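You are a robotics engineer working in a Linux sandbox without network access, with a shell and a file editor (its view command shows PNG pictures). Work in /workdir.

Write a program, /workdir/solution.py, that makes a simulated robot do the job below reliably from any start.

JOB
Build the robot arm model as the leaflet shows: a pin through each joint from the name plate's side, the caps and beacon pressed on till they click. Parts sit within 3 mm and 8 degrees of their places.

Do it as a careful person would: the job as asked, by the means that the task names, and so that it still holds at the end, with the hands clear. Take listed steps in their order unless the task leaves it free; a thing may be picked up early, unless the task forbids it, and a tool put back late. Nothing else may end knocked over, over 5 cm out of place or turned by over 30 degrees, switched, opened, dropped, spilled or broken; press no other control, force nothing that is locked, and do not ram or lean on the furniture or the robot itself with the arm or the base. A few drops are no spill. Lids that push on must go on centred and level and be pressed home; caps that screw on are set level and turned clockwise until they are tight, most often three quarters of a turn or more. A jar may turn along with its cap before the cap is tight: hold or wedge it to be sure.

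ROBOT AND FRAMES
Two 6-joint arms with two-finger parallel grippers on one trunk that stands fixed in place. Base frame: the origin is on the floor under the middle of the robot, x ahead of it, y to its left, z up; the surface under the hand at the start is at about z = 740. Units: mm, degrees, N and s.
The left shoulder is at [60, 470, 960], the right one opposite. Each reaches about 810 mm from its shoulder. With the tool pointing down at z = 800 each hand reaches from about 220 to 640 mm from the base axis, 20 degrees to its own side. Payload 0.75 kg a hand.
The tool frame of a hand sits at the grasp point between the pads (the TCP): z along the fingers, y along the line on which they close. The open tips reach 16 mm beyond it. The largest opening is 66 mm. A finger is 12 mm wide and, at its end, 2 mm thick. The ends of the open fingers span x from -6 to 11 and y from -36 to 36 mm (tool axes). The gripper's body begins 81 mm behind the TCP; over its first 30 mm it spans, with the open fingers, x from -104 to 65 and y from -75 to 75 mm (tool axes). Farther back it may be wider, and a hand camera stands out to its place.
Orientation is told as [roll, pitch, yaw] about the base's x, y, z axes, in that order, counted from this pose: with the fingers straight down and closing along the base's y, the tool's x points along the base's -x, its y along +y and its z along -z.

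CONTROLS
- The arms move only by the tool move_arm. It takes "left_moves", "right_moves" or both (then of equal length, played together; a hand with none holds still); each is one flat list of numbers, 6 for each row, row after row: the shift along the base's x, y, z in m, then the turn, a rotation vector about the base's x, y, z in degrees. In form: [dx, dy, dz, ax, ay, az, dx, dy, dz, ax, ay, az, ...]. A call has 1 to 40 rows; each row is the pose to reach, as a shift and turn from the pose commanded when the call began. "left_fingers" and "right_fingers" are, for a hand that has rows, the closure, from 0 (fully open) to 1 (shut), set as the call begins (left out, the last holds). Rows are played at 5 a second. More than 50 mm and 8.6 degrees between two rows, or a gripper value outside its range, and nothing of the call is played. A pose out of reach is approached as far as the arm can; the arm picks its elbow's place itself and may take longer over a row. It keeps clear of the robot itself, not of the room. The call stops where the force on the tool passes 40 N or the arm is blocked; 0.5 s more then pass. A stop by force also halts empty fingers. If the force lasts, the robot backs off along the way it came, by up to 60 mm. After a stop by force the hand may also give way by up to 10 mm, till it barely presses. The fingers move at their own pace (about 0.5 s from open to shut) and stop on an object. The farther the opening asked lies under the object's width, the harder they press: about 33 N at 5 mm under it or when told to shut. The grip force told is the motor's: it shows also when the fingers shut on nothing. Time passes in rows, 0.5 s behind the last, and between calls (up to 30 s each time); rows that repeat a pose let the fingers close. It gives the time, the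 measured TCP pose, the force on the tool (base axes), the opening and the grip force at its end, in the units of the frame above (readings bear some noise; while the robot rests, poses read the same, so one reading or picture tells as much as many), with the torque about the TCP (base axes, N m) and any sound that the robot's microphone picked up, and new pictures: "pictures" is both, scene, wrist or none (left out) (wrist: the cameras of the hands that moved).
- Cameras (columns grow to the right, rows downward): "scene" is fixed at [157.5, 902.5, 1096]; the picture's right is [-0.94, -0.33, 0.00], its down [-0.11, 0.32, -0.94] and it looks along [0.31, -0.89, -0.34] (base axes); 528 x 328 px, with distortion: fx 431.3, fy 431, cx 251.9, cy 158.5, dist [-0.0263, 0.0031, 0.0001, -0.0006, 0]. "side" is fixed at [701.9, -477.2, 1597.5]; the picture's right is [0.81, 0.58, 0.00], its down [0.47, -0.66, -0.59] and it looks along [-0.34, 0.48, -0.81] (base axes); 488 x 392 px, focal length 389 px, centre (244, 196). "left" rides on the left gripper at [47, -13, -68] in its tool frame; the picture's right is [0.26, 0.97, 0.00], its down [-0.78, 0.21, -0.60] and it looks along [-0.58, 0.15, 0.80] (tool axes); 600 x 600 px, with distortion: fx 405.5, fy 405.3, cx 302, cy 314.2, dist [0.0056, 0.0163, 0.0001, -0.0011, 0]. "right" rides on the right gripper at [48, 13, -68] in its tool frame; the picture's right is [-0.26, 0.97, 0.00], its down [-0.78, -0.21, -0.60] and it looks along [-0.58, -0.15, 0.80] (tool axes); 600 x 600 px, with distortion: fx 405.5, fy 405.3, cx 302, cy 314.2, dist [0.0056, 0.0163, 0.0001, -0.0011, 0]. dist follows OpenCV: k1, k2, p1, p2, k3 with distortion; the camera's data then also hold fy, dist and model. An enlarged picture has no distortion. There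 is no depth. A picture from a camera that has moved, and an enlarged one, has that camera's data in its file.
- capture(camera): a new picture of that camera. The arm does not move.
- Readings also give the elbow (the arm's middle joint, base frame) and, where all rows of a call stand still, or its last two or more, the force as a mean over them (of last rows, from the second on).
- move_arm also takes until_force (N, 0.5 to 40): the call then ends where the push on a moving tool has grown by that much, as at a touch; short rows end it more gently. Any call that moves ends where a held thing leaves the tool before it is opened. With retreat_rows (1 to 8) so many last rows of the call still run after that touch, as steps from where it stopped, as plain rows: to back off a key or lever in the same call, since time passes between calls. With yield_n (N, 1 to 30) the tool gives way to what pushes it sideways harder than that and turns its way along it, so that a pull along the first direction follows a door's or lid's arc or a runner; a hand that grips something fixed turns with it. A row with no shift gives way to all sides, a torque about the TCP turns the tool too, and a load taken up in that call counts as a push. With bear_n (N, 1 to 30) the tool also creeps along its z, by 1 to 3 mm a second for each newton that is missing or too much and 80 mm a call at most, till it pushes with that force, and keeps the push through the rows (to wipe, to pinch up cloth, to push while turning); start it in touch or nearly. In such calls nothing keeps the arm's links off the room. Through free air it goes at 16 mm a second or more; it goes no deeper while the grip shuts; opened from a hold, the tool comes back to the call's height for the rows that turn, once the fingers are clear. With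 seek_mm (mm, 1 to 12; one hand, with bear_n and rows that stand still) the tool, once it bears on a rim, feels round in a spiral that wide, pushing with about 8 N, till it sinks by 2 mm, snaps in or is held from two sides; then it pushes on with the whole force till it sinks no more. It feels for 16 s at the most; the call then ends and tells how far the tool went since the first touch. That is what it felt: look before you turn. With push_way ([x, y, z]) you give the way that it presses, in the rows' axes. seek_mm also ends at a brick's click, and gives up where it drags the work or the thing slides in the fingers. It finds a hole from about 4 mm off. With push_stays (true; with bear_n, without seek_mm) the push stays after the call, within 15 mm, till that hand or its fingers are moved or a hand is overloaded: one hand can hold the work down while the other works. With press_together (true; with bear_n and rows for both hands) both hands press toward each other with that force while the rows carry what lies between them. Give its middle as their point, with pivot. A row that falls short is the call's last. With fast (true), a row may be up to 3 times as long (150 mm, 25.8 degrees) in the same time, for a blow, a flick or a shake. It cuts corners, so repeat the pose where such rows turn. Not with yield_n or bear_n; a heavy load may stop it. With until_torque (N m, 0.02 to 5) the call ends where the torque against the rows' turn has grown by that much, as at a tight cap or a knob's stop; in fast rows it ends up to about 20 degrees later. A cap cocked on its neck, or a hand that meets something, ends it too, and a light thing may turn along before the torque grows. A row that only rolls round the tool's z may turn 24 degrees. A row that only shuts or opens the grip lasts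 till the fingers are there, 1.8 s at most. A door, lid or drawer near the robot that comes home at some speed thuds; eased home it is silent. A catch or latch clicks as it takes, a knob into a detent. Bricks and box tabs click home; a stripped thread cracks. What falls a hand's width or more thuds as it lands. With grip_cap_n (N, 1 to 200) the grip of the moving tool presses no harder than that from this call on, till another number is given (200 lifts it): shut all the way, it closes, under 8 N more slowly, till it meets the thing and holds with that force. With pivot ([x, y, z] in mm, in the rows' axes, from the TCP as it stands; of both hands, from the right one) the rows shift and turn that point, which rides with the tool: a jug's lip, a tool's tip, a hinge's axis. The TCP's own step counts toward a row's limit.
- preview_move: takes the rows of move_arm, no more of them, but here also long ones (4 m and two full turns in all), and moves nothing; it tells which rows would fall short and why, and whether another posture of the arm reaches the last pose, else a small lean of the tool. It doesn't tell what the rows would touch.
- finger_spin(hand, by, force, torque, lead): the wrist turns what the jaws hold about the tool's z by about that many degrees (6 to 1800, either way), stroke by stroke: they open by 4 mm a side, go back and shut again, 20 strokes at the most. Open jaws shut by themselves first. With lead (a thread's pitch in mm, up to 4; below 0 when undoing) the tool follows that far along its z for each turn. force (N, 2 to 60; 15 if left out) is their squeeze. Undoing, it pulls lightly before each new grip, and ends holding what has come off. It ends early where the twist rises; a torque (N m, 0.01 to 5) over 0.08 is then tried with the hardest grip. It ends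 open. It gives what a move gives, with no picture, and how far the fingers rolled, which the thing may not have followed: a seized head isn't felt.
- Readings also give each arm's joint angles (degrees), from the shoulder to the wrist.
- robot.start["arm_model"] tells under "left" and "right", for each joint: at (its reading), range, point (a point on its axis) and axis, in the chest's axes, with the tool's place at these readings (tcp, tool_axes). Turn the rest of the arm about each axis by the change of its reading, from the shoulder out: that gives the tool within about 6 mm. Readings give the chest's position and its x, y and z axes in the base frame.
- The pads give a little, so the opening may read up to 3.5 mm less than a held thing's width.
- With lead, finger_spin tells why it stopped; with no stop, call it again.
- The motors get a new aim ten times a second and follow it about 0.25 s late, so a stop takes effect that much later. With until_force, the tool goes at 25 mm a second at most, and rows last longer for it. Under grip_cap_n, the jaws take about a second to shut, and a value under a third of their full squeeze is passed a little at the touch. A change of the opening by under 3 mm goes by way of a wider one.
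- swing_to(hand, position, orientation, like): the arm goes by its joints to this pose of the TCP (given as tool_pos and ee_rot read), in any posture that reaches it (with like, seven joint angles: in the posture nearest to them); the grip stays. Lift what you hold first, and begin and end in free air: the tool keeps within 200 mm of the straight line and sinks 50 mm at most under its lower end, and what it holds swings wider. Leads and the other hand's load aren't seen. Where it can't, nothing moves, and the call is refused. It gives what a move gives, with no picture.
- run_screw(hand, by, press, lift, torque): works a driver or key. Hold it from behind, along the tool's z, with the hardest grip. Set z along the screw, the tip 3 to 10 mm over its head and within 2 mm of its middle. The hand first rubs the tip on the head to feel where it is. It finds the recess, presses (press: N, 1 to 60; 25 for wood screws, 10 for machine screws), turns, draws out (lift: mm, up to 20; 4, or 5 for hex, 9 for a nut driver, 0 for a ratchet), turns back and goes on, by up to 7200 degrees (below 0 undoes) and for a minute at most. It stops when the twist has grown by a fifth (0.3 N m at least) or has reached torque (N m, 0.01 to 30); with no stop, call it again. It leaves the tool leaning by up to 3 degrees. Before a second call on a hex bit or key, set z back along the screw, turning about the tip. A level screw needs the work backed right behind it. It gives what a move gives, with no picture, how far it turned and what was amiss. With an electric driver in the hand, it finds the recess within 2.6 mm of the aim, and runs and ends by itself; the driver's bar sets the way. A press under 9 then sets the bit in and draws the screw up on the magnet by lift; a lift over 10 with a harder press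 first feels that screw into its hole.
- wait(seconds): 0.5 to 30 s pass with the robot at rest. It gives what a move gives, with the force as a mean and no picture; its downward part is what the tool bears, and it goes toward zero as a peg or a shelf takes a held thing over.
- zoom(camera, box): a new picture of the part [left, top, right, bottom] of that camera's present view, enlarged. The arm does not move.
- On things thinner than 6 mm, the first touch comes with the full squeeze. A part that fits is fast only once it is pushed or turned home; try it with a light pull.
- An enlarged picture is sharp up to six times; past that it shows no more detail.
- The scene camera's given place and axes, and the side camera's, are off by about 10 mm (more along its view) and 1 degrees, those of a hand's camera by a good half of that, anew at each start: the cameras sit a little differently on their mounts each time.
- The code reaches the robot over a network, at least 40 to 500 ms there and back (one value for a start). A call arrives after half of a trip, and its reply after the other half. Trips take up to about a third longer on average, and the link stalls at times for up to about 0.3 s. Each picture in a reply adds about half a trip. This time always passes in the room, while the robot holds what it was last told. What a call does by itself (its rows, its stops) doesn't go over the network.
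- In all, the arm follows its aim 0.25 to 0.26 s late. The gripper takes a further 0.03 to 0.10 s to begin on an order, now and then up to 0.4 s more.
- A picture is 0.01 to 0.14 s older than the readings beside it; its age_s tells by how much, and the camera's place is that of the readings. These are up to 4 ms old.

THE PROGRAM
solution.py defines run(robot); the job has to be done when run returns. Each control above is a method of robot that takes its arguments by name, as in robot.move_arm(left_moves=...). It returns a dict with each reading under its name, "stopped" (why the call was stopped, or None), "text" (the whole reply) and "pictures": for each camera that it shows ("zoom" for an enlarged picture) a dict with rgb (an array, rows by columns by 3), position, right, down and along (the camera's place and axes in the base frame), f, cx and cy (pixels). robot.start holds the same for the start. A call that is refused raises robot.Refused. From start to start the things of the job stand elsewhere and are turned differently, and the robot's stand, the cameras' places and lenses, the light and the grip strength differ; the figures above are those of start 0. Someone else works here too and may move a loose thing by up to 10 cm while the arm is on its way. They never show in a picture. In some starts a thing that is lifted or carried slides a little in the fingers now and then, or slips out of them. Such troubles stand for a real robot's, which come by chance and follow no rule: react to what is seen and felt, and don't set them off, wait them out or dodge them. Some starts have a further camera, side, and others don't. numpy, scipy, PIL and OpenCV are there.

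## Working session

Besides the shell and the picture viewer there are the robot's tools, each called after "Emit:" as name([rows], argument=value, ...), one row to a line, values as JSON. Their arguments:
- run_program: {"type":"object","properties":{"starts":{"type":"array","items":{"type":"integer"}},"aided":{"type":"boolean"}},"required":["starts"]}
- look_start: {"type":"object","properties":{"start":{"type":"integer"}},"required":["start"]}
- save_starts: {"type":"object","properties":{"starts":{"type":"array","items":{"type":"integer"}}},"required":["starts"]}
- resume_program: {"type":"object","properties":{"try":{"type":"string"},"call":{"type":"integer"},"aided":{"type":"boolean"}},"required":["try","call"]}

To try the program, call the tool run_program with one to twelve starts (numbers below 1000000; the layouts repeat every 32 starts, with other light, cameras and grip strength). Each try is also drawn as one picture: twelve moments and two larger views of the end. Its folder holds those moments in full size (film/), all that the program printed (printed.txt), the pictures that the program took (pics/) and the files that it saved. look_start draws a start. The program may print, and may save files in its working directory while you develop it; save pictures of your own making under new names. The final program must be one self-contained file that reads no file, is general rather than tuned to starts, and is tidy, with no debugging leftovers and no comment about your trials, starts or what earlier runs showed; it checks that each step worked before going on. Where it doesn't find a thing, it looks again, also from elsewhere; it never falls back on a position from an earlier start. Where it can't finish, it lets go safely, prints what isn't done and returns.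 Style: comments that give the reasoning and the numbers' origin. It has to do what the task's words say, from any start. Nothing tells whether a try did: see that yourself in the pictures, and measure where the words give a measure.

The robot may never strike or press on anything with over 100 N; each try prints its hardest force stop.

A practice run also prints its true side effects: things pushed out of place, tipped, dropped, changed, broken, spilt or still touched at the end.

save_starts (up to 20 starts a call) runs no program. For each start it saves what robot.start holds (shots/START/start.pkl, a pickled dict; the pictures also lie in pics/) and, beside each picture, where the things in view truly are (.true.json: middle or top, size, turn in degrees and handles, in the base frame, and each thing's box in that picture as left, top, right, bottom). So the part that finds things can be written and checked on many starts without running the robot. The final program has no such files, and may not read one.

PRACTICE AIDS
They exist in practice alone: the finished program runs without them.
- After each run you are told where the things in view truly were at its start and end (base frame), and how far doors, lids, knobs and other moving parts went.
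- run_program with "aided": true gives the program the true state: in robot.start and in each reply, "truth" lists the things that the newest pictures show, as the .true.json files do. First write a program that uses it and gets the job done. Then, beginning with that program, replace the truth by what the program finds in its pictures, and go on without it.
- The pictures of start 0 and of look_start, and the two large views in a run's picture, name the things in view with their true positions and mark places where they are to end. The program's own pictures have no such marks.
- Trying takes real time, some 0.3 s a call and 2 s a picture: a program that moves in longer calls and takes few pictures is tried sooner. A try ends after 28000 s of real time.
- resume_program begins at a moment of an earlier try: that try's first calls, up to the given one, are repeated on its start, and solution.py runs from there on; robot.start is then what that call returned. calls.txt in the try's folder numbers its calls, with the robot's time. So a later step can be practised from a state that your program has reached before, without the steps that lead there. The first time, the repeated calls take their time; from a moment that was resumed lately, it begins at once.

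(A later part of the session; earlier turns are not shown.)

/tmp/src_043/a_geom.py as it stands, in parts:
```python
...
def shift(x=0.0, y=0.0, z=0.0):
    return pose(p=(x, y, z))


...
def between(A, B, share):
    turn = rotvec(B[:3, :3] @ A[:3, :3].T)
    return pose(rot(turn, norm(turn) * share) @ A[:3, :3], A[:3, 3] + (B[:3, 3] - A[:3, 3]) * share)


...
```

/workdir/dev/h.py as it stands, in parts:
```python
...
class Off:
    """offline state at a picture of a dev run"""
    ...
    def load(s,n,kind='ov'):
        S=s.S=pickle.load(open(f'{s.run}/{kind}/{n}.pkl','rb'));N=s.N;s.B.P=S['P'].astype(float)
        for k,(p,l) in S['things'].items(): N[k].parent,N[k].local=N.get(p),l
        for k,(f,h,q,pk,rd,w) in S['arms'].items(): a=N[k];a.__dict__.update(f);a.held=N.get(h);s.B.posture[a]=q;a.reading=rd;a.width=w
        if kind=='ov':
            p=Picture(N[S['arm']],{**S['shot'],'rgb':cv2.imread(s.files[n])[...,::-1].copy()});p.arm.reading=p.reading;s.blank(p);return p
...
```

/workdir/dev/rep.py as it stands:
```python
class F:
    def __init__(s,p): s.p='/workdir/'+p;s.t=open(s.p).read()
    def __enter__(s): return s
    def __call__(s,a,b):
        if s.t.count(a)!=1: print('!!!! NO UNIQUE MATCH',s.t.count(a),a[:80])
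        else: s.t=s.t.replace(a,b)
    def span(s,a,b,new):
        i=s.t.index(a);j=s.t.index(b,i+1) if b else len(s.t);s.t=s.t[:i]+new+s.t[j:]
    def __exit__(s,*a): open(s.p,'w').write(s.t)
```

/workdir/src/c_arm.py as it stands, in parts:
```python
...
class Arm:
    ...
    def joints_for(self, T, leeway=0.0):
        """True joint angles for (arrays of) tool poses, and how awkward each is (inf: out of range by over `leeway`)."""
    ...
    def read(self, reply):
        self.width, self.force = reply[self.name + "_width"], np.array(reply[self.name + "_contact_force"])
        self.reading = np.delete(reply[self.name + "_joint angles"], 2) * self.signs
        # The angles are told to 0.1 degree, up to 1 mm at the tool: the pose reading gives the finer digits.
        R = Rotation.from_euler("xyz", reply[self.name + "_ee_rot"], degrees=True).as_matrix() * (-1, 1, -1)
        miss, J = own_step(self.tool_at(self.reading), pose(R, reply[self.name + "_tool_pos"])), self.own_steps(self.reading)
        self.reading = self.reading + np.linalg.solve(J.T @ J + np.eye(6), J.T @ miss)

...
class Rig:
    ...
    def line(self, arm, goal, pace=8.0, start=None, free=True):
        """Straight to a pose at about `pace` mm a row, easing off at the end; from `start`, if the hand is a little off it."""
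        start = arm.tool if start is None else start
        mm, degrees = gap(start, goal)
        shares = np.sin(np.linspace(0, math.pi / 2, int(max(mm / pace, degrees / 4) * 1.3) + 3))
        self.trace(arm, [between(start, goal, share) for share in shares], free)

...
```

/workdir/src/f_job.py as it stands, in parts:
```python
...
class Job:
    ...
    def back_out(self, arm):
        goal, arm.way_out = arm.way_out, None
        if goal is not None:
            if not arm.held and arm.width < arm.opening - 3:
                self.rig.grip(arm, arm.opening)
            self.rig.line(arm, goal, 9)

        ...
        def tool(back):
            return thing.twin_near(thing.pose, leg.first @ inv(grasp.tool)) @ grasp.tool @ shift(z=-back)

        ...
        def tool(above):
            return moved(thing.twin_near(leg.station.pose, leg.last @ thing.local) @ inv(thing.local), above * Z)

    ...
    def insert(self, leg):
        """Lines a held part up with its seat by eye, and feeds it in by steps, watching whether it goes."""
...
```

Emit:
run_program(starts=[137,139,140,143,144,145,146,148,150,152,153,156])

```text
start 137: the program ran to its end; ended at 1636 s after 717 calls; force stops 0; side effects: none; picture: runs/047_start137/film.png
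truly, at the start (base frame, mm): model base middle [550.0, -22.0, 760.0], turned 126.0 degrees; pale green base ring middle [625.0, 280.0, 745.0], turned -90.0 degrees; green shoulder middle [353.0, 42.0, 769.0], turned 70.0 degrees; model motor middle [384.0, -78.0, 754.0], turned 40.0 degrees; cream upper arm middle [368.0, 185.0, 750.0], turned 141.0 degrees; green forearm middle [728.0, 289.0, 761.0], turned -56.0 degrees; steel counterweight middle [412.0, -127.0, 747.0], turned 121.0 degrees; cream gripper head middle [565.0, 336.0, 755.0], turned -133.0 degrees; orange finger middle [485.0, 138.0, 774.0], turned -90.0 degrees; orange finger middle [538.0, 138.0, 774.0], turned -90.0 degrees; black joint pin middle [450.0, -213.0, 757.0], turned -90.0 degrees; black joint pin middle [450.0, -261.0, 757.0], turned -90.0 degrees; black joint pin middle [450.0, -309.0, 757.0], turned -90.0 degrees; yellow cube middle [318.0, -376.0, 751.0], turned 76.0 degrees; green name plate middle [475.0, -363.0, 761.0], turned 0.0 degrees; blue pin cap middle [507.0, -213.0, 757.0], turned -90.0 degrees
truly, at the end (base frame, mm): model base middle [370.0, -15.0, 760.0], turned -108.0 degrees; pale green base ring middle [388.0, 16.0, 759.0], turned 108.0 degrees; green shoulder middle [392.0, 30.0, 793.0], turned -107.0 degrees; model motor middle [400.0, 55.0, 795.0], turned -18.0 degrees; cream upper arm middle [391.0, 25.0, 850.0], turned 73.0 degrees; green forearm middle [386.0, 10.0, 895.0], turned -107.0 degrees; steel counterweight middle [403.0, 67.0, 921.0], turned 110.0 degrees; cream gripper head middle [362.0, -73.0, 889.0], turned -107.0 degrees; orange finger middle [360.0, -79.0, 882.0], turned -107.0 degrees; orange finger middle [354.0, -100.0, 880.0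], turned -107.0 degrees; black joint pin middle [367.0, -50.0, 887.0], turned -107.0 degrees; black joint pin middle [392.0, 34.0, 896.0], turned -107.0 degrees; black joint pin middle [387.0, 17.0, 803.0], turned -106.0 degrees; yellow cube middle [356.0, -87.0, 765.0], turned 72.0 degrees; green name plate middle [326.0, -28.0, 769.0], turned 72.0 degrees; blue pin cap middle [387.0, -56.0, 887.0], turned -107.0 degrees

start 139: the program ran to its end; ended at 1548 s after 673 calls; force stops 0; side effects: none; picture: runs/047_start139/film.png
truly, at the start (base frame, mm): model base middle [564.0, -16.0, 760.0], turned 141.0 degrees; pale green base ring middle [677.0, 308.0, 745.0], turned -93.0 degrees; green shoulder middle [615.0, 187.0, 769.0], turned -88.0 degrees; model motor middle [649.0, -247.0, 754.0], turned 28.0 degrees; cream upper arm middle [606.0, 413.0, 747.0], turned 90.0 degrees; green forearm middle [306.0, 170.0, 761.0], turned -106.0 degrees; steel counterweight middle [572.0, -316.0, 747.0], turned 177.0 degrees; cream gripper head middle [483.0, 221.0, 759.0], turned 61.0 degrees; orange finger middle [485.0, 138.0, 774.0], turned -90.0 degrees; orange finger middle [538.0, 138.0, 774.0], turned -90.0 degrees; black joint pin middle [363.0, -191.0, 757.0], turned -74.0 degrees; black joint pin middle [376.0, -237.0, 757.0], turned -74.0 degrees; black joint pin middle [389.0, -283.0, 757.0], turned -74.0 degrees; yellow cube middle [600.0, -213.0, 751.0], turned 127.0 degrees; green name plate middle [427.0, -329.0, 761.0], turned 16.0 degrees; blue pin cap middle [417.0, -176.0, 757.0], turned -74.0 degrees
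truly, at the end (base frame, mm): model base middle [369.0, -8.0, 760.0], turned -102.0 degrees; pale green base ring middle [383.0, 25.0, 759.0], turned -83.0 degrees; green shoulder middle [387.0, 38.0, 793.0], turned -102.0 degrees; model motor middle [392.0, 65.0, 795.0], turned 63.0 degrees; cream upper arm middle [386.0, 33.0, 850.0], turned 78.0 degrees; green forearm middle [383.0, 17.0, 895.0], turned -102.0 degrees; steel counterweight middle [395.0, 76.0, 921.0], turned -152.0 degrees; cream gripper head middle [366.0, -67.0, 889.0], turned -102.0 degrees; orange finger middle [364.0, -73.0, 882.0], turned -102.0 degrees; orange finger middle [360.0, -95.0, 880.0], turned -101.0 degrees; black joint pin middle [369.0, -44.0, 887.0], turned -102.0 degrees; black joint pin middle [386.0, 42.0, 896.0], turned -102.0 degrees; black joint pin middle [382.0, 24.0, 803.0], turned -102.0 degrees; yellow cube middle [361.0, -82.0, 765.0], turned 78.0 degrees; green name plate middle [325.0, -27.0, 769.0], turned -102.0 degrees; blue pin cap middle [389.0, -48.0, 887.0], turned -102.0 degrees

start 140: the program ran to its end; ended at 1694 s after 751 calls; force stops 0; side effects: none; picture: runs/047_start140/film.png
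truly, at the start (base frame, mm): model base middle [492.0, -112.0, 760.0], turned -144.0 degrees; pale green base ring middle [536.0, 378.0, 745.0], turned 100.0 degrees; green shoulder middle [357.0, 180.0, 769.0], turned -51.0 degrees; model motor middle [335.0, -339.0, 754.0], turned 99.0 degrees; cream upper arm middle [327.0, 51.0, 747.0], turned -86.0 degrees; green forearm middle [428.0, 292.0, 753.0], turned 87.0 degrees; steel counterweight middle [703.0, -460.0, 747.0], turned -172.0 degrees; cream gripper head middle [665.0, 241.0, 753.0], turned -51.0 degrees; orange finger middle [499.0, 40.0, 774.0], turned -92.0 degrees; orange finger middle [552.0, 38.0, 774.0], turned -92.0 degrees; black joint pin middle [448.0, -292.0, 757.0], turned -90.0 degrees; black joint pin middle [448.0, -340.0, 757.0], turned -90.0 degrees; black joint pin middle [447.0, -388.0, 757.0], turned -90.0 degrees; yellow cube middle [587.0, -308.0, 751.0], turned 19.0 degrees; green name plate middle [471.0, -442.0, 761.0], turned 0.0 degrees; blue pin cap middle [504.0, -292.0, 757.0], turned -90.0 degrees
truly, at the end (base frame, mm): model base middle [362.0, -8.0, 760.0], turned -99.0 degrees; pale green base ring middle [375.0, 25.0, 759.0], turned 77.0 degrees; green shoulder middle [377.0, 39.0, 793.0], turned -98.0 degrees; model motor middle [380.0, 66.0, 795.0], turned 75.0 degrees; cream upper arm middle [376.0, 34.0, 850.0], turned -98.0 degrees; green forearm middle [375.0, 19.0, 895.0], turned -98.0 degrees; steel counterweight middle [382.0, 78.0, 921.0], turned -114.0 degrees; cream gripper head middle [364.0, -67.0, 889.0], turned -98.0 degrees; orange finger middle [363.0, -73.0, 882.0], turned -98.0 degrees; orange finger middle [360.0, -95.0, 880.0], turned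 -98.0 degrees; black joint pin middle [365.0, -44.0, 887.0], turned -98.0 degrees; black joint pin middle [377.0, 43.0, 896.0], turned -98.0 degrees; black joint pin middle [374.0, 25.0, 803.0], turned -98.0 degrees; yellow cube middle [359.0, -82.0, 765.0], turned -99.0 degrees; green name plate middle [320.0, -29.0, 769.0], turned 81.0 degrees; blue pin cap middle [386.0, -47.0, 887.0], turned -98.0 degrees

start 143: the program ran to its end; ended at 1760 s after 740 calls; force stops 0; side effects: none; picture: runs/047_start143/film.png
truly, at the start (base frame, mm): model base middle [391.0, -22.0, 760.0], turned 126.0 degrees; pale green base ring middle [582.0, 100.0, 745.0], turned -151.0 degrees; green shoulder middle [725.0, 321.0, 769.0], turned -162.0 degrees; model motor middle [590.0, -325.0, 754.0], turned 34.0 degrees; cream upper arm middle [302.0, 338.0, 747.0], turned -135.0 degrees; green forearm middle [635.0, 86.0, 753.0], turned 69.0 degrees; steel counterweight middle [362.0, -255.0, 747.0], turned 24.0 degrees; cream gripper head middle [372.0, 330.0, 764.0], turned 21.0 degrees; orange finger middle [405.0, 156.0, 774.0], turned -105.0 degrees; orange finger middle [456.0, 142.0, 774.0], turned -105.0 degrees; black joint pin middle [446.0, -213.0, 757.0], turned -92.0 degrees; black joint pin middle [444.0, -261.0, 757.0], turned -92.0 degrees; black joint pin middle [443.0, -309.0, 757.0], turned -92.0 degrees; yellow cube middle [566.0, -9.0, 751.0], turned -15.0 degrees; green name plate middle [466.0, -364.0, 761.0], turned -2.0 degrees; blue pin cap middle [502.0, -215.0, 757.0], turned -92.0 degrees
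truly, at the end (base frame, mm): model base middle [371.0, -22.0, 760.0], turned -103.0 degrees; pale green base ring middle [386.0, 10.0, 759.0], turned 89.0 degrees; green shoulder middle [389.0, 24.0, 793.0], turned -102.0 degrees; model motor middle [395.0, 50.0, 795.0], turned -172.0 degrees; cream upper arm middle [388.0, 19.0, 850.0], turned -102.0 degrees; green forearm middle [385.0, 4.0, 895.0], turned -102.0 degrees; steel counterweight middle [397.0, 62.0, 921.0], turned 127.0 degrees; cream gripper head middle [368.0, -81.0, 889.0], turned -102.0 degrees; orange finger middle [367.0, -87.0, 882.0], turned -102.0 degrees; orange finger middle [362.0, -108.0, 880.0], turned -102.0 degrees; black joint pin middle [371.0, -58.0, 887.0], turned -102.0 degrees; black joint pin middle [389.0, 28.0, 896.0], turned -102.0 degrees; black joint pin middle [385.0, 11.0, 803.0], turned -102.0 degrees; yellow cube middle [362.0, -96.0, 765.0], turned -13.0 degrees; green name plate middle [328.0, -40.0, 769.0], turned 77.0 degrees; blue pin cap middle [392.0, -62.0, 887.0], turned -102.0 degrees

start 144: the program ran to its end; ended at 1797 s after 819 calls; force stops 0; side effects: none; picture: runs/047_start144/film.png
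truly, at the start (base frame, mm): model base middle [491.0, -31.0, 760.0], turned -77.0 degrees; pale green base ring middle [687.0, 295.0, 745.0], turned -166.0 degrees; green shoulder middle [627.0, 102.0, 769.0], turned 69.0 degrees; model motor middle [360.0, -32.0, 754.0], turned 41.0 degrees; cream upper arm middle [379.0, 399.0, 747.0], turned 91.0 degrees; green forearm middle [562.0, 303.0, 765.0], turned 123.0 degrees; steel counterweight middle [637.0, -43.0, 747.0], turned -175.0 degrees; cream gripper head middle [647.0, -43.0, 756.0], turned -106.0 degrees; orange finger middle [485.0, 138.0, 774.0], turned -90.0 degrees; orange finger middle [538.0, 138.0, 774.0], turned -90.0 degrees; black joint pin middle [414.0, -242.0, 757.0], turned -79.0 degrees; black joint pin middle [424.0, -289.0, 757.0], turned -79.0 degrees; black joint pin middle [433.0, -336.0, 757.0], turned -79.0 degrees; yellow cube middle [625.0, -207.0, 751.0], turned -27.0 degrees; green name plate middle [468.0, -384.0, 761.0], turned 11.0 degrees; blue pin cap middle [470.0, -231.0, 757.0], turned -79.0 degrees
truly, at the end (base frame, mm): model base middle [374.0, -22.0, 760.0], turned -101.0 degrees; pale green base ring middle [388.0, 11.0, 759.0], turned 94.0 degrees; green shoulder middle [390.0, 25.0, 793.0], turned -100.0 degrees; model motor middle [395.0, 51.0, 795.0], turned 18.0 degrees; cream upper arm middle [390.0, 20.0, 850.0], turned 80.0 degrees; green forearm middle [387.0, 5.0, 895.0], turned -100.0 degrees; steel counterweight middle [397.0, 64.0, 921.0], turned -138.0 degrees; cream gripper head middle [373.0, -81.0, 889.0], turned -100.0 degrees; orange finger middle [372.0, -87.0, 882.0], turned -100.0 degrees; orange finger middle [368.0, -108.0, 880.0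], turned -99.0 degrees; black joint pin middle [376.0, -58.0, 887.0], turned -100.0 degrees; black joint pin middle [390.0, 29.0, 896.0], turned -100.0 degrees; black joint pin middle [387.0, 11.0, 803.0], turned -99.0 degrees; yellow cube middle [368.0, -96.0, 765.0], turned 169.0 degrees; green name plate middle [332.0, -41.0, 769.0], turned -101.0 degrees; blue pin cap middle [396.0, -61.0, 887.0], turned -99.0 degrees

start 145: the program ran to its end; ended at 1542 s after 721 calls; force stops 0; side effects: none; picture: runs/047_start145/film.png
truly, at the start (base frame, mm): model base middle [579.0, -10.0, 760.0], turned -142.0 degrees; pale green base ring middle [668.0, 290.0, 745.0], turned -127.0 degrees; green shoulder middle [385.0, -84.0, 769.0], turned -113.0 degrees; model motor middle [646.0, -292.0, 754.0], turned -45.0 degrees; cream upper arm middle [310.0, 264.0, 747.0], turned 52.0 degrees; green forearm middle [647.0, 244.0, 756.0], turned 45.0 degrees; steel counterweight middle [599.0, -222.0, 747.0], turned -125.0 degrees; cream gripper head middle [479.0, 222.0, 759.0], turned -109.0 degrees; orange finger middle [485.0, 138.0, 774.0], turned -90.0 degrees; orange finger middle [538.0, 138.0, 774.0], turned -90.0 degrees; black joint pin middle [420.0, -229.0, 757.0], turned -85.0 degrees; black joint pin middle [425.0, -277.0, 757.0], turned -85.0 degrees; black joint pin middle [429.0, -325.0, 757.0], turned -85.0 degrees; yellow cube middle [471.0, -144.0, 751.0], turned 61.0 degrees; green name plate middle [459.0, -377.0, 761.0], turned 5.0 degrees; blue pin cap middle [477.0, -224.0, 757.0], turned -85.0 degrees
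truly, at the end (base frame, mm): model base middle [374.0, -13.0, 760.0], turned -100.0 degrees; pale green base ring middle [389.0, 19.0, 759.0], turned -132.0 degrees; green shoulder middle [391.0, 34.0, 793.0], turned -100.0 degrees; model motor middle [395.0, 60.0, 795.0], turned -24.0 degrees; cream upper arm middle [390.0, 28.0, 850.0], turned 80.0 degrees; green forearm middle [387.0, 13.0, 895.0], turned -100.0 degrees; steel counterweight middle [397.0, 73.0, 921.0], turned -132.0 degrees; cream gripper head middle [373.0, -72.0, 889.0], turned -100.0 degrees; orange finger middle [371.0, -78.0, 882.0], turned -100.0 degrees; orange finger middle [368.0, -100.0, 880.0], turned -100.0 degrees; black joint pin middle [375.0, -49.0, 887.0], turned -100.0 degrees; black joint pin middle [390.0, 37.0, 896.0], turned -100.0 degrees; black joint pin middle [387.0, 20.0, 803.0], turned -100.0 degrees; yellow cube middle [369.0, -87.0, 765.0], turned -100.0 degrees; green name plate middle [332.0, -33.0, 769.0], turned -101.0 degrees; blue pin cap middle [395.0, -52.0, 887.0], turned -100.0 degrees

start 146: the program ran to its end; ended at 1782 s after 709 calls; force stops 0; side effects: none; picture: runs/047_start146/film.png
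truly, at the start (base frame, mm): model base middle [500.0, -30.0, 760.0], turned -87.0 degrees; pale green base ring middle [679.0, 273.0, 745.0], turned -140.0 degrees; green shoulder middle [625.0, 172.0, 769.0], turned 7.0 degrees; model motor middle [696.0, -308.0, 754.0], turned 156.0 degrees; cream upper arm middle [487.0, 324.0, 753.0], turned -2.0 degrees; green forearm middle [702.0, 366.0, 761.0], turned 12.0 degrees; steel counterweight middle [608.0, 0.0, 747.0], turned -63.0 degrees; cream gripper head middle [377.0, 66.0, 753.0], turned 70.0 degrees; orange finger middle [459.0, 150.0, 774.0], turned -93.0 degrees; orange finger middle [512.0, 147.0, 774.0], turned -93.0 degrees; black joint pin middle [509.0, -200.0, 757.0], turned -92.0 degrees; black joint pin middle [508.0, -248.0, 757.0], turned -92.0 degrees; black joint pin middle [506.0, -296.0, 757.0], turned -92.0 degrees; yellow cube middle [393.0, -195.0, 751.0], turned 129.0 degrees; green name plate middle [528.0, -351.0, 761.0], turned -2.0 degrees; blue pin cap middle [566.0, -202.0, 757.0], turned -92.0 degrees
truly, at the end (base frame, mm): model base middle [379.0, -21.0, 760.0], turned -101.0 degrees; pale green base ring middle [394.0, 12.0, 759.0], turned -87.0 degrees; green shoulder middle [396.0, 26.0, 793.0], turned -100.0 degrees; model motor middle [401.0, 52.0, 795.0], turned -134.0 degrees; cream upper arm middle [395.0, 20.0, 850.0], turned -100.0 degrees; green forearm middle [393.0, 5.0, 895.0], turned -100.0 degrees; steel counterweight middle [403.0, 64.0, 921.0], turned -38.0 degrees; cream gripper head middle [379.0, -80.0, 889.0], turned -100.0 degrees; orange finger middle [378.0, -86.0, 882.0], turned -100.0 degrees; orange finger middle [374.0, -108.0, 880.0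], turned -100.0 degrees; black joint pin middle [381.0, -57.0, 887.0], turned -100.0 degrees; black joint pin middle [396.0, 29.0, 896.0], turned -100.0 degrees; black joint pin middle [392.0, 12.0, 803.0], turned -100.0 degrees; yellow cube middle [374.0, -95.0, 765.0], turned -100.0 degrees; green name plate middle [337.0, -40.0, 769.0], turned 79.0 degrees; blue pin cap middle [401.0, -60.0, 887.0], turned -100.0 degrees

start 148: the program ran to its end; ended at 1833 s after 734 calls; force stops 0; side effects: none; picture: runs/047_start148/film.png
truly, at the start (base frame, mm): model base middle [346.0, -78.0, 760.0], turned 175.0 degrees; pale green base ring middle [687.0, 355.0, 745.0], turned -17.0 degrees; green shoulder middle [630.0, 108.0, 769.0], turned -119.0 degrees; model motor middle [576.0, -476.0, 754.0], turned 25.0 degrees; cream upper arm middle [637.0, 228.0, 747.0], turned 172.0 degrees; green forearm middle [382.0, 209.0, 763.0], turned 9.0 degrees; steel counterweight middle [641.0, -279.0, 747.0], turned -174.0 degrees; cream gripper head middle [372.0, 77.0, 753.0], turned -89.0 degrees; orange finger middle [476.0, 116.0, 774.0], turned -91.0 degrees; orange finger middle [529.0, 115.0, 774.0], turned -91.0 degrees; black joint pin middle [361.0, -269.0, 757.0], turned -62.0 degrees; black joint pin middle [383.0, -312.0, 757.0], turned -62.0 degrees; black joint pin middle [405.0, -355.0, 757.0], turned -62.0 degrees; yellow cube middle [558.0, -62.0, 751.0], turned -144.0 degrees; green name plate middle [452.0, -391.0, 761.0], turned 28.0 degrees; blue pin cap middle [411.0, -243.0, 757.0], turned -62.0 degrees
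truly, at the end (base frame, mm): model base middle [363.0, -30.0, 760.0], turned -102.0 degrees; pale green base ring middle [379.0, 2.0, 759.0], turned -9.0 degrees; green shoulder middle [381.0, 16.0, 793.0], turned -101.0 degrees; model motor middle [386.0, 42.0, 795.0], turned -127.0 degrees; cream upper arm middle [380.0, 11.0, 850.0], turned 79.0 degrees; green forearm middle [377.0, -4.0, 895.0], turned -101.0 degrees; steel counterweight middle [388.0, 55.0, 921.0], turned -152.0 degrees; cream gripper head middle [361.0, -89.0, 889.0], turned -101.0 degrees; orange finger middle [360.0, -96.0, 882.0], turned -102.0 degrees; orange finger middle [356.0, -117.0, 880.0], turned -101.0 degrees; black joint pin middle [364.0, -66.0, 887.0], turned -101.0 degrees; black joint pin middle [381.0, 20.0, 896.0], turned -101.0 degrees; black joint pin middle [377.0, 2.0, 803.0], turned -101.0 degrees; yellow cube middle [354.0, -104.0, 765.0], turned -12.0 degrees; green name plate middle [320.0, -49.0, 769.0], turned 78.0 degrees; blue pin cap middle [384.0, -70.0, 887.0], turned -101.0 degrees

start 150: the program ran to its end; ended at 1687 s after 722 calls; force stops 0; side effects: none; picture: runs/047_start150/film.png
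truly, at the start (base frame, mm): model base middle [443.0, -66.0, 760.0], turned -174.0 degrees; pale green base ring middle [705.0, 380.0, 745.0], turned 76.0 degrees; green shoulder middle [624.0, -9.0, 769.0], turned 37.0 degrees; model motor middle [725.0, -278.0, 754.0], turned -167.0 degrees; cream upper arm middle [443.0, 423.0, 747.0], turned 82.0 degrees; green forearm middle [297.0, 189.0, 755.0], turned -138.0 degrees; steel counterweight middle [464.0, -466.0, 747.0], turned 177.0 degrees; cream gripper head middle [620.0, 160.0, 753.0], turned -53.0 degrees; orange finger middle [442.0, 115.0, 774.0], turned -69.0 degrees; orange finger middle [492.0, 135.0, 774.0], turned -69.0 degrees; black joint pin middle [482.0, -223.0, 757.0], turned -117.0 degrees; black joint pin middle [460.0, -266.0, 757.0], turned -117.0 degrees; black joint pin middle [438.0, -309.0, 757.0], turned -117.0 degrees; yellow cube middle [588.0, -465.0, 751.0], turned 31.0 degrees; green name plate middle [436.0, -368.0, 761.0], turned -27.0 degrees; blue pin cap middle [532.0, -249.0, 757.0], turned -117.0 degrees
truly, at the end (base frame, mm): model base middle [382.0, -49.0, 760.0], turned -102.0 degrees; pale green base ring middle [396.0, -16.0, 759.0], turned -26.0 degrees; green shoulder middle [400.0, -2.0, 793.0], turned -101.0 degrees; model motor middle [405.0, 24.0, 795.0], turned -99.0 degrees; cream upper arm middle [399.0, -8.0, 850.0], turned 79.0 degrees; green forearm middle [396.0, -23.0, 895.0], turned -101.0 degrees; steel counterweight middle [407.0, 36.0, 921.0], turned 126.0 degrees; cream gripper head middle [380.0, -107.0, 889.0], turned -101.0 degrees; orange finger middle [379.0, -114.0, 882.0], turned -101.0 degrees; orange finger middle [375.0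, -135.0, 880.0], turned 79.0 degrees; black joint pin middle [383.0, -84.0, 887.0], turned -101.0 degrees; black joint pin middle [399.0, 1.0, 896.0], turned -101.0 degrees; black joint pin middle [396.0, -16.0, 803.0], turned -101.0 degrees; yellow cube middle [375.0, -122.0, 765.0], turned 78.0 degrees; green name plate middle [339.0, -67.0, 769.0], turned -101.0 degrees; blue pin cap middle [403.0, -88.0, 887.0], turned -101.0 degrees

start 152: the program ran to its end; ended at 1474 s after 712 calls; force stops 0; side effects: none; picture: runs/047_start152/film.png
truly, at the start (base frame, mm): model base middle [571.0, -5.0, 760.0], turned -151.0 degrees; pale green base ring middle [689.0, 340.0, 745.0], turned -155.0 degrees; green shoulder middle [617.0, 205.0, 769.0], turned -82.0 degrees; model motor middle [332.0, -108.0, 754.0], turned -90.0 degrees; cream upper arm middle [481.0, 309.0, 753.0], turned 143.0 degrees; green forearm middle [382.0, 34.0, 761.0], turned -111.0 degrees; steel counterweight middle [536.0, -421.0, 747.0], turned -129.0 degrees; cream gripper head middle [539.0, 390.0, 756.0], turned 104.0 degrees; orange finger middle [480.0, 168.0, 774.0], turned -92.0 degrees; orange finger middle [533.0, 166.0, 774.0], turned -92.0 degrees; black joint pin middle [470.0, -172.0, 757.0], turned -78.0 degrees; black joint pin middle [480.0, -219.0, 757.0], turned -78.0 degrees; black joint pin middle [490.0, -266.0, 757.0], turned -78.0 degrees; yellow cube middle [734.0, -342.0, 751.0], turned -84.0 degrees; green name plate middle [525.0, -314.0, 761.0], turned 12.0 degrees; blue pin cap middle [525.0, -161.0, 757.0], turned -78.0 degrees
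truly, at the end (base frame, mm): model base middle [380.0, 10.0, 760.0], turned -103.0 degrees; pale green base ring middle [396.0, 42.0, 759.0], turned -73.0 degrees; green shoulder middle [398.0, 56.0, 793.0], turned -102.0 degrees; model motor middle [404.0, 82.0, 795.0], turned -114.0 degrees; cream upper arm middle [397.0, 51.0, 850.0], turned -102.0 degrees; green forearm middle [394.0, 36.0, 895.0], turned -102.0 degrees; steel counterweight middle [407.0, 95.0, 921.0], turned 55.0 degrees; cream gripper head middle [377.0, -49.0, 889.0], turned -102.0 degrees; orange finger middle [376.0, -55.0, 882.0], turned -102.0 degrees; orange finger middle [371.0, -76.0, 880.0], turned -102.0 degrees; black joint pin middle [380.0, -26.0, 887.0], turned -102.0 degrees; black joint pin middle [398.0, 60.0, 896.0], turned -102.0 degrees; black joint pin middle [394.0, 43.0, 803.0], turned -102.0 degrees; yellow cube middle [371.0, -63.0, 765.0], turned -103.0 degrees; green name plate middle [336.0, -7.0, 769.0], turned 77.0 degrees; blue pin cap middle [400.0, -30.0, 887.0], turned -102.0 degrees

start 153: the program ran to its end; ended at 1429 s after 677 calls; force stops 0; side effects: none; picture: runs/047_start153/film.png
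truly, at the start (base frame, mm): model base middle [412.0, -75.0, 760.0], turned 9.0 degrees; pale green base ring middle [328.0, 344.0, 745.0], turned -86.0 degrees; green shoulder middle [632.0, 352.0, 769.0], turned -90.0 degrees; model motor middle [669.0, -343.0, 754.0], turned 177.0 degrees; cream upper arm middle [532.0, 392.0, 747.0], turned -41.0 degrees; green forearm middle [583.0, -71.0, 761.0], turned 74.0 degrees; steel counterweight middle [504.0, -181.0, 747.0], turned 97.0 degrees; cream gripper head middle [596.0, 104.0, 753.0], turned -127.0 degrees; orange finger middle [472.0, 134.0, 774.0], turned -90.0 degrees; orange finger middle [525.0, 134.0, 774.0], turned -90.0 degrees; black joint pin middle [373.0, -212.0, 757.0], turned -119.0 degrees; black joint pin middle [350.0, -254.0, 757.0], turned -119.0 degrees; black joint pin middle [327.0, -296.0, 757.0], turned -119.0 degrees; yellow cube middle [621.0, -413.0, 751.0], turned -128.0 degrees; green name plate middle [323.0, -355.0, 761.0], turned -29.0 degrees; blue pin cap middle [423.0, -239.0, 757.0], turned -119.0 degrees
truly, at the end (base frame, mm): model base middle [369.0, -20.0, 760.0], turned -100.0 degrees; pale green base ring middle [383.0, 13.0, 759.0], turned 60.0 degrees; green shoulder middle [385.0, 27.0, 793.0], turned -99.0 degrees; model motor middle [389.0, 54.0, 795.0], turned -87.0 degrees; cream upper arm middle [384.0, 22.0, 850.0], turned -99.0 degrees; green forearm middle [382.0, 7.0, 895.0], turned -99.0 degrees; steel counterweight middle [391.0, 66.0, 921.0], turned 125.0 degrees; cream gripper head middle [369.0, -79.0, 889.0], turned -99.0 degrees; orange finger middle [369.0, -85.0, 882.0], turned -99.0 degrees; orange finger middle [365.0, -107.0,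 880.0], turned -99.0 degrees; black joint pin middle [372.0, -56.0, 887.0], turned -99.0 degrees; black joint pin middle [385.0, 31.0, 896.0], turned -99.0 degrees; black joint pin middle [381.0, 14.0, 803.0], turned -99.0 degrees; yellow cube middle [364.0, -94.0, 765.0], turned 170.0 degrees; green name plate middle [327.0, -40.0, 769.0], turned 81.0 degrees; blue pin cap middle [392.0, -59.0, 887.0], turned -99.0 degrees

start 156: the program ran to its end; ended at 1699 s after 769 calls; force stops 0; side effects: none; picture: runs/047_start156/film.png
truly, at the start (base frame, mm): model base middle [501.0, -109.0, 760.0], turned -85.0 degrees; pale green base ring middle [641.0, 218.0, 745.0], turned -6.0 degrees; green shoulder middle [553.0, 109.0, 769.0], turned -86.0 degrees; model motor middle [370.0, -28.0, 754.0], turned -70.0 degrees; cream upper arm middle [299.0, 101.0, 752.0], turned -100.0 degrees; green forearm middle [405.0, 320.0, 761.0], turned -174.0 degrees; steel counterweight middle [618.0, -389.0, 747.0], turned 89.0 degrees; cream gripper head middle [716.0, 220.0, 753.0], turned 87.0 degrees; orange finger middle [373.0, 64.0, 774.0], turned -96.0 degrees; orange finger middle [425.0, 58.0, 774.0], turned -96.0 degrees; black joint pin middle [439.0, -273.0, 757.0], turned -87.0 degrees; black joint pin middle [442.0, -321.0, 757.0], turned -87.0 degrees; black joint pin middle [444.0, -368.0, 757.0], turned -87.0 degrees; yellow cube middle [648.0, -262.0, 751.0], turned 101.0 degrees; green name plate middle [472.0, -421.0, 761.0], turned 3.0 degrees; blue pin cap middle [496.0, -270.0, 757.0], turned -87.0 degrees
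truly, at the end (base frame, mm): model base middle [373.0, -78.0, 760.0], turned -97.0 degrees; pale green base ring middle [385.0, -45.0, 759.0], turned -71.0 degrees; green shoulder middle [386.0, -31.0, 793.0], turned -95.0 degrees; model motor middle [388.0, -4.0, 795.0], turned 105.0 degrees; cream upper arm middle [386.0, -36.0, 850.0], turned 85.0 degrees; green forearm middle [384.0, -51.0, 895.0], turned -95.0 degrees; steel counterweight middle [390.0, 8.0, 921.0], turned 70.0 degrees; cream gripper head middle [377.0, -137.0, 889.0], turned -95.0 degrees; orange finger middle [376.0, -143.0, 882.0], turned 85.0 degrees; orange finger middle [373.0, -166.0, 880.0], turned 85.0 degrees; black joint pin middle [378.0, -114.0, 887.0], turned -95.0 degrees; black joint pin middle [385.0, -27.0, 896.0], turned -95.0 degrees; black joint pin middle [384.0, -45.0, 803.0], turned -95.0 degrees; yellow cube middle [372.0, -153.0, 765.0], turned -7.0 degrees; green name plate middle [332.0, -100.0, 769.0], turned 83.0 degrees; blue pin cap middle [398.0, -116.0, 887.0], turned -95.0 degrees
```

```bash
cd /workdir; dev/sm 047
```

```text
== 047_start137 704 1596s CHECKPOINT base cpu 176 1
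40 aside shoulder left 0.0;58 aside motor right 0.0;170 shoulder is not where it was;
== 047_start139 661 1509s CHECKPOINT base cpu 172 1

== 047_start140 738 1653s CHECKPOINT base cpu 187 1
40 aside upper arm left 0.0;382 elbow pin does not sit right;684 STUCK;696 STUCK;
== 047_start143 727 1718s CHECKPOINT base cpu 186 1
185 aside gripper head left 0.0;318 aside forearm left 12;
== 047_start144 806 1758s CHECKPOINT base cpu 184 1
40 aside motor right 0.0;58 base is not where it was;138 counterweight is not to be found;562 STUCK;
== 047_start145 708 1504s CHECKPOINT base cpu 180 1
40 aside shoulder right 0.0;89 aside forearm left 0.0;
== 047_start146 696 1740s CHECKPOINT base cpu 314 1
40 aside gripper head left 0.0;441 STUCK;633 aside beacon left 0.0;
== 047_start148 721 1789s CHECKPOINT base cpu 194 1
40 aside gripper head left 0.0;146 aside shoulder left 12;220 aside upper arm left 12;
== 047_start150 709 1646s CHECKPOINT base cpu 183 1

== 047_start152 699 1438s CHECKPOINT base cpu 176 1
40 aside forearm left 0.0;349 left arm cannot go straight there;
== 047_start153 664 1392s CHECKPOINT base cpu 172 1

== 047_start156 756 1660s CHECKPOINT base cpu 254 1
40 aside motor right 0.0;181 STUCK;450 aside gripper head left 12;
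```

```bash
cd /workdir; for d in runs/047_*; do echo -n "${d##*t} $(grep -c 'heard:.*\(snap\|click\)' $d/replies.txt)/$(grep -c 'heard:' $d/replies.txt) "; done; echo; grep -ho "heard:[^|]*" runs/04[237]_*/replies.txt | sed -E 's/[0-9.]+/N/g' | sort | uniq -c; awk '$1>=366 && $1<=402' runs/047_start140/log.txt | grep -v "sits [^e]" | cut -c1-140 | head -30; echo; awk '$1>=335 && $1<=352' runs/047_start152/log.txt | cut -c1-140; echo; grep -vE "look|sits|grip | at " runs/047_start144/log.txt | awk '$1<160 || /count|shift|head/' | cut -c1-120; ls runs/047_start137/film
```

```text
137 4/4 139 4/4 140 4/4 143 4/4 144 4/4 145 4/4 146 4/4 148 4/4 150 4/4 152 4/4 153 4/4 156 4/4 
      1 heard: pop
    133 heard: snap
      1 heard: thud
      1 heard: thud, thud, thud, thud
367 805s    look r bas:61 *for:78 sho:70 shopin:58 *elbpin:67 mot:62 cub:79
368 805s    look l bas:68 *for:75 sho:76 *elbpin:65 mot:69
368 805s at [-0.5 -0.1 39.7] [-0.   0.2  0. ] [-4.3 -8.7 -0.5]
370 813s    look r bas:64 *for:80 sho:70 shopin:56 *elbpin:72 mot:59 cub:82
371 813s    look l bas:67 *for:75 sho:72 shopin:63 *elbpin:64 mot:70
371 813s at [-0.5  1.2 26.7] [1.4 0.2 0. ] [-1.  -1.7  1.6]
373 820s    look r fintra:68 bas:65 *for:72 sho:66 shopin:48 *elbpin:68 mot:54 cub:78
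374 820s    look l bas:70 *for:79 sho:72 shopin:54 *elbpin:56 mot:67
374 820s at [-0.2  0.6 14.2] [ 0.8 -0.2  0. ] [-3.4 -6.9  0.1]
376 828s    look r fintra:68 bas:62 *for:73 sho:61 shopin:45 *elbpin:58 mot:54
377 828s    look l bas:74 *for:76 sho:68 *elbpin:75 mot:70
377 828s stray elbow pin 35 [-3.7 -4.   0.1  0.9 -0.5 -0.4]
377 828s at [-2.1  2.8  2.8] [3.9 2.2 0. ] [-4.2 -6.1  0.9]
381 837s    look r bas:64 for:83 sho:62 shopin:55 *elbpin:63 mot:54 cub:78
382 837s    look l bas:70 for:76 sho:70 *elbpin:50 mot:70 shocap:87
382 837s stray elbow pin 19 [-1.5  1.4  0.9 -0.9 -5.5 -0. ]
382 837s sits elbow pin [-1.4  1.5  2.3 -7.  -6.5 -0. ]
382 837s TROUBLE the elbow pin does not sit right
382 837s CHECKPOINT elbow cap shaken cpu 85
383 840s locate base
386 848s    look l fintra:70 *bas:65 for:71 sho:70 innfin:73 elbpin:38 mot:69 shocap:84
389 857s    look r *bas:60 for:77 cub:76
389 857s confirm base [366. -13. 760.] [-0.  0.  1.] [67, 67]
391 861s    look r *bas:59 for:78 shopin:72 elbpin:62 cub:82
394 870s    look l *bas:65 for:74 sho:68 shopin:72 elbpin:57 mot:66
397 878s    look r *bas:54 for:82 upparm:73 cub:79 shocap:71
400 888s    look l *bas:67 for:79 upparm:64 sho:78 shopin:71 elbpin:67 mot:49
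400 888s sits elbow pin [-0.3 -0.5  2.4  1.4 -0.2  0. ]
400 888s CHECKPOINT elbow cap cpu 94
400 888s plan elbow cap [2.1] [('right', 22, 15, 34)]

335 678s    look r *for:77 *upparm:60 outfin:73
335 678s at [-0.5 -0.9 39.3] [-0.1 -0.1  0.2] [-7.9 12.1 -3.2]
337 685s    look l bas:86 *for:82 *upparm:47 mot:49 shocap:80
338 685s    look r *for:81 *upparm:65 outfin:78
338 685s at [-0.5  2.5 26.1] [ 0.3 -0.4  0.8] [-8.5 10.7 -3.5]
340 692s    look l bas:88 *for:81 *upparm:83 mot:47 shocap:85
341 692s    look r *for:81 *upparm:70 outfin:78
341 692s at [ 0.3  0.4 13.8] [ 0.9 -0.7  0.5] [-7.9 10.6 -3.8]
343 698s    look l bas:89 *for:81 *upparm:72 mot:54 shocap:80
344 698s    look r *for:80 *upparm:80 outfin:77
344 698s at [0.6 0.1 6.7] [ 0.2 -0.9  0.8] [ 6.7 -7.4  0.2]
346 703s    look l bas:89 *for:82 *upparm:77 mot:48 shocap:87
347 703s    look r *for:80 *upparm:73 outfin:76
347 703s at [ 0.2  0.2 -0.2] [-0.1  0.3  0.4] [-0.2 -0.7  1.9]
349 707s TROUBLE the left arm cannot go straight there
349 707s CHECKPOINT elbow pin shaken cpu 77
350 708s locate base

40 62s found finger tray 64 (array([495., 231., 770.]), array([ 0., -0.,  1.]))
40 62s found pin tray 60 (array([ 454., -309.,  748.]), array([-0., -0.,  1.]))
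40 62s found shoulder 81 (array([633.,  99., 769.]), array([-0.,  0.,  1.]))
40 62s found forearm 76 (array([569., 301., 766.]), array([0.2, 0.2, 0.9]))
40 62s found upper arm 84 (array([387., 399., 747.]), array([-0.,  1., -0.]))
40 62s found gripper head 74 (array([653., -45., 753.]), array([-0.3, -0. ,  0.9]))
40 62s found ring 85 (array([695., 292., 745.]), array([-0., -0.,  1.]))
40 62s found cube 77 (array([ 628., -211.,  751.]), array([ 0., -0.,  1.]))
40 62s found beacon 82 (array([ 566., -254.,  754.]), array([0., 0., 1.]))
40 62s found motor 74 (array([365., -32., 754.]), array([0., 0., 1.]))
40 62s found counterweight 59 (array([642., -46., 747.]), array([ 0., -0.,  1.]))
40 62s CHECKPOINT ring cpu 16
40 62s base way [371.2 -22.1] -100.0 ['motor']
40 62s aside motor right 0.0
55 106s CHECKPOINT ring cpu 18
55 106s base way [370.1 -21.7] -100.7 []
58 116s TROUBLE the base is not where it was
58 116s CHECKPOINT ring shaken cpu 20
60 119s locate base
65 133s confirm base [496. -33. 760.] [0. 0. 1.] [4, 3]
70 146s confirm base [552. -94. 760.] [0. 0. 1.] [60, 65]
70 146s CHECKPOINT ring cpu 22
70 146s base way [370.4 -21.7] -100.8 []
79 166s drag 17 [ 5.1  1.9 -0.  -0.  -0.  -0.2] [ -7.2 -11.7   2.5] 19.8
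81 168s drag 20 [ 4.7  2.3 -0.  -0.  -0.  -0.2] [ -8.1 -10.9   2.8] 19.5
83 172s drag 27 [ 2.6  2.9  0.  -0.  -0.   0.5] [ 5.6  5.2 -5.3] 19.5
85 175s drag 34 [ 2.9  2.7 -0.   0.  -0.   0.4] [ 8.5  9.3 -3.4] 19.5
87 178s drag 40 [ 2.2  1.2 -0.3  0.1  0.   0.2] [ 4.4  5.  -5.3] 19.5
89 181s drag 60 [ 1.5  4.9 -0.  -0.   0.1  0.5] [ -3.1 -10.6   1.3] 19.5
92 187s locate base
96 195s confirm base [376. -24. 759.] [0. 0. 1.] [66, 54]
96 195s CHECKPOINT ring cpu 26
96 195s locate counterweight
101 208s confirm counterweight [642. -74. 760.] [-0.1 -0.2  1. ] [49, 25]
138 267s TROUBLE the counterweight is not to be found
138 267s CHECKPOINT ring shaken cpu 29
139 269s CHECKPOINT ring cpu 29
139 269s plan ring [2.7] [('left', 58, 25, 25)]
515 1103s CHECKPOINT counterweight cpu 100
515 1103s shift gripper head
531 1148s locate counterweight
536 1165s confirm counterweight [645. -47. 747.] [-0. -0.  1.] [77, 67]
536 1165s CHECKPOINT counterweight cpu 111
536 1165s locate gripper head
541 1179s confirm gripper head [ 325. -320.  753.] [-0.3  0.   0.9] [56, 63]
541 1179s CHECKPOINT counterweight cpu 113
541 1179s plan counterweight [5.3] [('right', 20, 44, 46)]
556 1212s stray counterweight 28 [-1.6 -1.8  0.4 -4.2  4.3  0.3]
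579 1250s CHECKPOINT gripper head cpu 124
579 1250s plan gripper head [0.2] [('right', 26.8, 20, 1)]
635 1382s stray gripper head 31 [-4.9 -0.6  0.2 -0.8 -0.1  0.7]
747 1618s stray gripper head 18 [ 0.4 -0.4 -0.8 -1.3  2.8 -0.5]
00_0s.png
01_48s.png
02_101s.png
03_177s.png
04_254s.png
05_389s.png
06_538s.png
07_782s.png
08_919s.png
09_1140s.png
10_1338s.png
11_1636s.png
```

```bash
cd /workdir; grep -l "heard: pop\|heard: thud" runs/04[237]_*/replies.txt; cat > /tmp/a.py <<'E'
exec(open('/workdir/dev/h.py').read())
o=Off('047_start152');o.load(347);a=o.arms[0]
print(a.offsets)
for b in (0,15,30,45,60,70): print(b,a.joints_for(a.tool@shift(z=-b),5))
E
python /tmp/a.py; grep "plan forearm" runs/047_start152/log.txt; grep -B6 "cannot go straight" runs/042_start83/log.txt runs/043_start98/log.txt -h | cut -c1-130
```

```text
runs/042_start83/replies.txt
runs/043_start111/replies.txt
[ 1.35 -0.01 -0.13 -2.74  0.83  0.42]
0 (array([ -53.44,   46.89,   44.4 ,    7.49,   95.38, -129.63]), array(0.01))
15 (array([ -53.64,   47.56,   40.32,    7.53,   98.78, -129.38]), array(0.2))
30 (array([ -53.83,   48.72,   35.3 ,    7.6 ,  102.63, -129.06]), array(0.83))
45 (array([ -54.03,   50.78,   28.55,    7.74,  107.31, -128.61]), array(2.51))
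60 (array([ -54.22,   56.66,   14.11,    8.19,  115.81, -127.54]), array(inf))
70 (array([ -54.35,   57.27,   11.22,    8.34,  118.09, -127.3 ]), array(inf))
318 638s plan forearm [0.7] [('left', 26.8, 9, 0)]
603 1481s    look l fintra:66 bas:56 sho:63 *innfin:74 outfin:71 mot:73
605 1484s    look l fintra:73 *innfin:75 outfin:68 mot:76
607 1490s grip inner finger [-0.7  1.5 -0.1 -0.1 -0.  -0.2] 22.9
611 1502s    look l bas:56 for:61 *grihea:81 *innfin:95 shopin:70 mot:29 cub:89 shocap:72 elbcap:88
612 1502s    look r fintra:59 bas:76 for:70 upparm:69 sho:68 *grihea:61 *innfin:59 mot:52 shocap:57 elbcap:77 wricap:83 cou:45
612 1502s at [10.5  1.9 67.8] [ 1.4 -7.1  0. ] [-6.1  7.7 -1.3]
612 1502s TROUBLE the left arm cannot go straight there
612 1502s CHECKPOINT inner finger shaken cpu 179
612 1502s TROUBLE the left arm cannot go straight there
--
433 858s    look r wricap:79 *cou:88
435 860s    look r *cou:82
437 864s grip counterweight [-0.2  0.3 -0.9 -0.  -0.  -0.1] 18.5
441 876s    look r bas:74 *for:66 grihea:62 innfin:61 *cou:76
442 876s    look l pintra:54 bas:61 *for:60 upparm:62 nampla:64 bea:87 shocap:85 elbcap:89 *cou:52
442 876s at [-5.   1.  25.9] [-0.8 10.2  0. ] [-5.2 -6.9 -1.8]
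442 876s TROUBLE the right arm cannot go straight there
442 876s CHECKPOINT counterweight shaken cpu 100
442 876s TROUBLE the right arm cannot go straight there
```

```bash
cd /workdir; cat > /tmp/e5.py <<'E'
import sys; sys.path.insert(0,'/workdir/dev')
from rep import F
with F('src/f_job.py') as r:
    r('''            self.rig.line(arm, goal, 9)
''','''            stops = [between(arm.tool, goal, share) for share in (1, 0.8, 0.6, 0.4, 0.2)]
            self.rig.line(arm, next((T for T in stops if arm.joints_for(T, 4)[1] < np.inf), arm.tool), 9)
''')
    r('''    def back_out(self, arm):
''','''    def back_out(self, arm):
        """Straight out of a tight place, as far as the arm reaches."""
''')
E
python /tmp/e5.py; grep -h "heard: pop\|heard: thud" runs/042_start83/replies.txt | cut -c1-60,500-; for d in runs/03[69]_* runs/04[237]_*; do awk -v d=${d#runs/} '/CHECKPOINT/{p=$4" "$5} / aside | shift /{p="aside "$4} / grip /{g++} /UNSEAT/{exit} /left the tool|slipped|is not where it was/{print d, $1, $2, "grip#" g, p, ($0~/not where/?"MOVED " $5:"SLIP")}' $d/log.txt; done | head -70
```

```text
777 move_arm {'right_moves': 7} t: 1960.5 | left_tool_pos: [_joint angles: [70.8, 69.2, 0.0, 33.7, -35.0, 84.2, -84.6] | right joints allow a turn about the tool's z of: [260.0, -90.0] | heard: pop
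036_start13 309 595s grip#10 forearm cpu SLIP
036_start13 322 620s grip#11 forearm cpu SLIP
036_start14 216 446s grip#7 upper arm MOVED upper
036_start16 42 76s grip# aside motor MOVED motor
036_start20 59 130s grip#1 ring cpu MOVED base
042_start65 535 1008s grip#12 counterweight cpu MOVED counterweight
042_start72 202 444s grip#7 upper arm SLIP
042_start85 45 86s grip# ring cpu MOVED base
042_start91 440 1045s grip#14 gripper head MOVED gripper
042_start95 338 707s grip#12 forearm cpu SLIP
043_start103 649 1346s grip#20 outer finger MOVED outer
043_start105 167 321s grip#6 shoulder cpu MOVED shoulder
043_start105 349 693s grip#13 forearm cpu SLIP
043_start105 468 926s grip#16 counterweight cpu MOVED counterweight
043_start107 108 206s grip#3 ring cpu SLIP
043_start107 234 456s grip#6 shoulder cpu MOVED shoulder
043_start107 291 580s grip#8 motor cpu MOVED motor
043_start109 44 82s grip# ring cpu MOVED base
043_start112 141 353s grip#5 shoulder cpu SLIP
043_start112 591 1499s grip#15 aside gripper MOVED gripper
043_start112 647 1656s grip#15 counterweight cpu MOVED counterweight
043_start112 658 1705s grip#15 counterweight cpu MOVED counterweight
043_start98 419 832s grip#13 counterweight cpu MOVED counterweight
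043_start98 426 846s grip#13 counterweight cpu MOVED counterweight
047_start137 170 363s grip#6 shoulder cpu MOVED shoulder
047_start144 58 116s grip#1 ring cpu MOVED base
```

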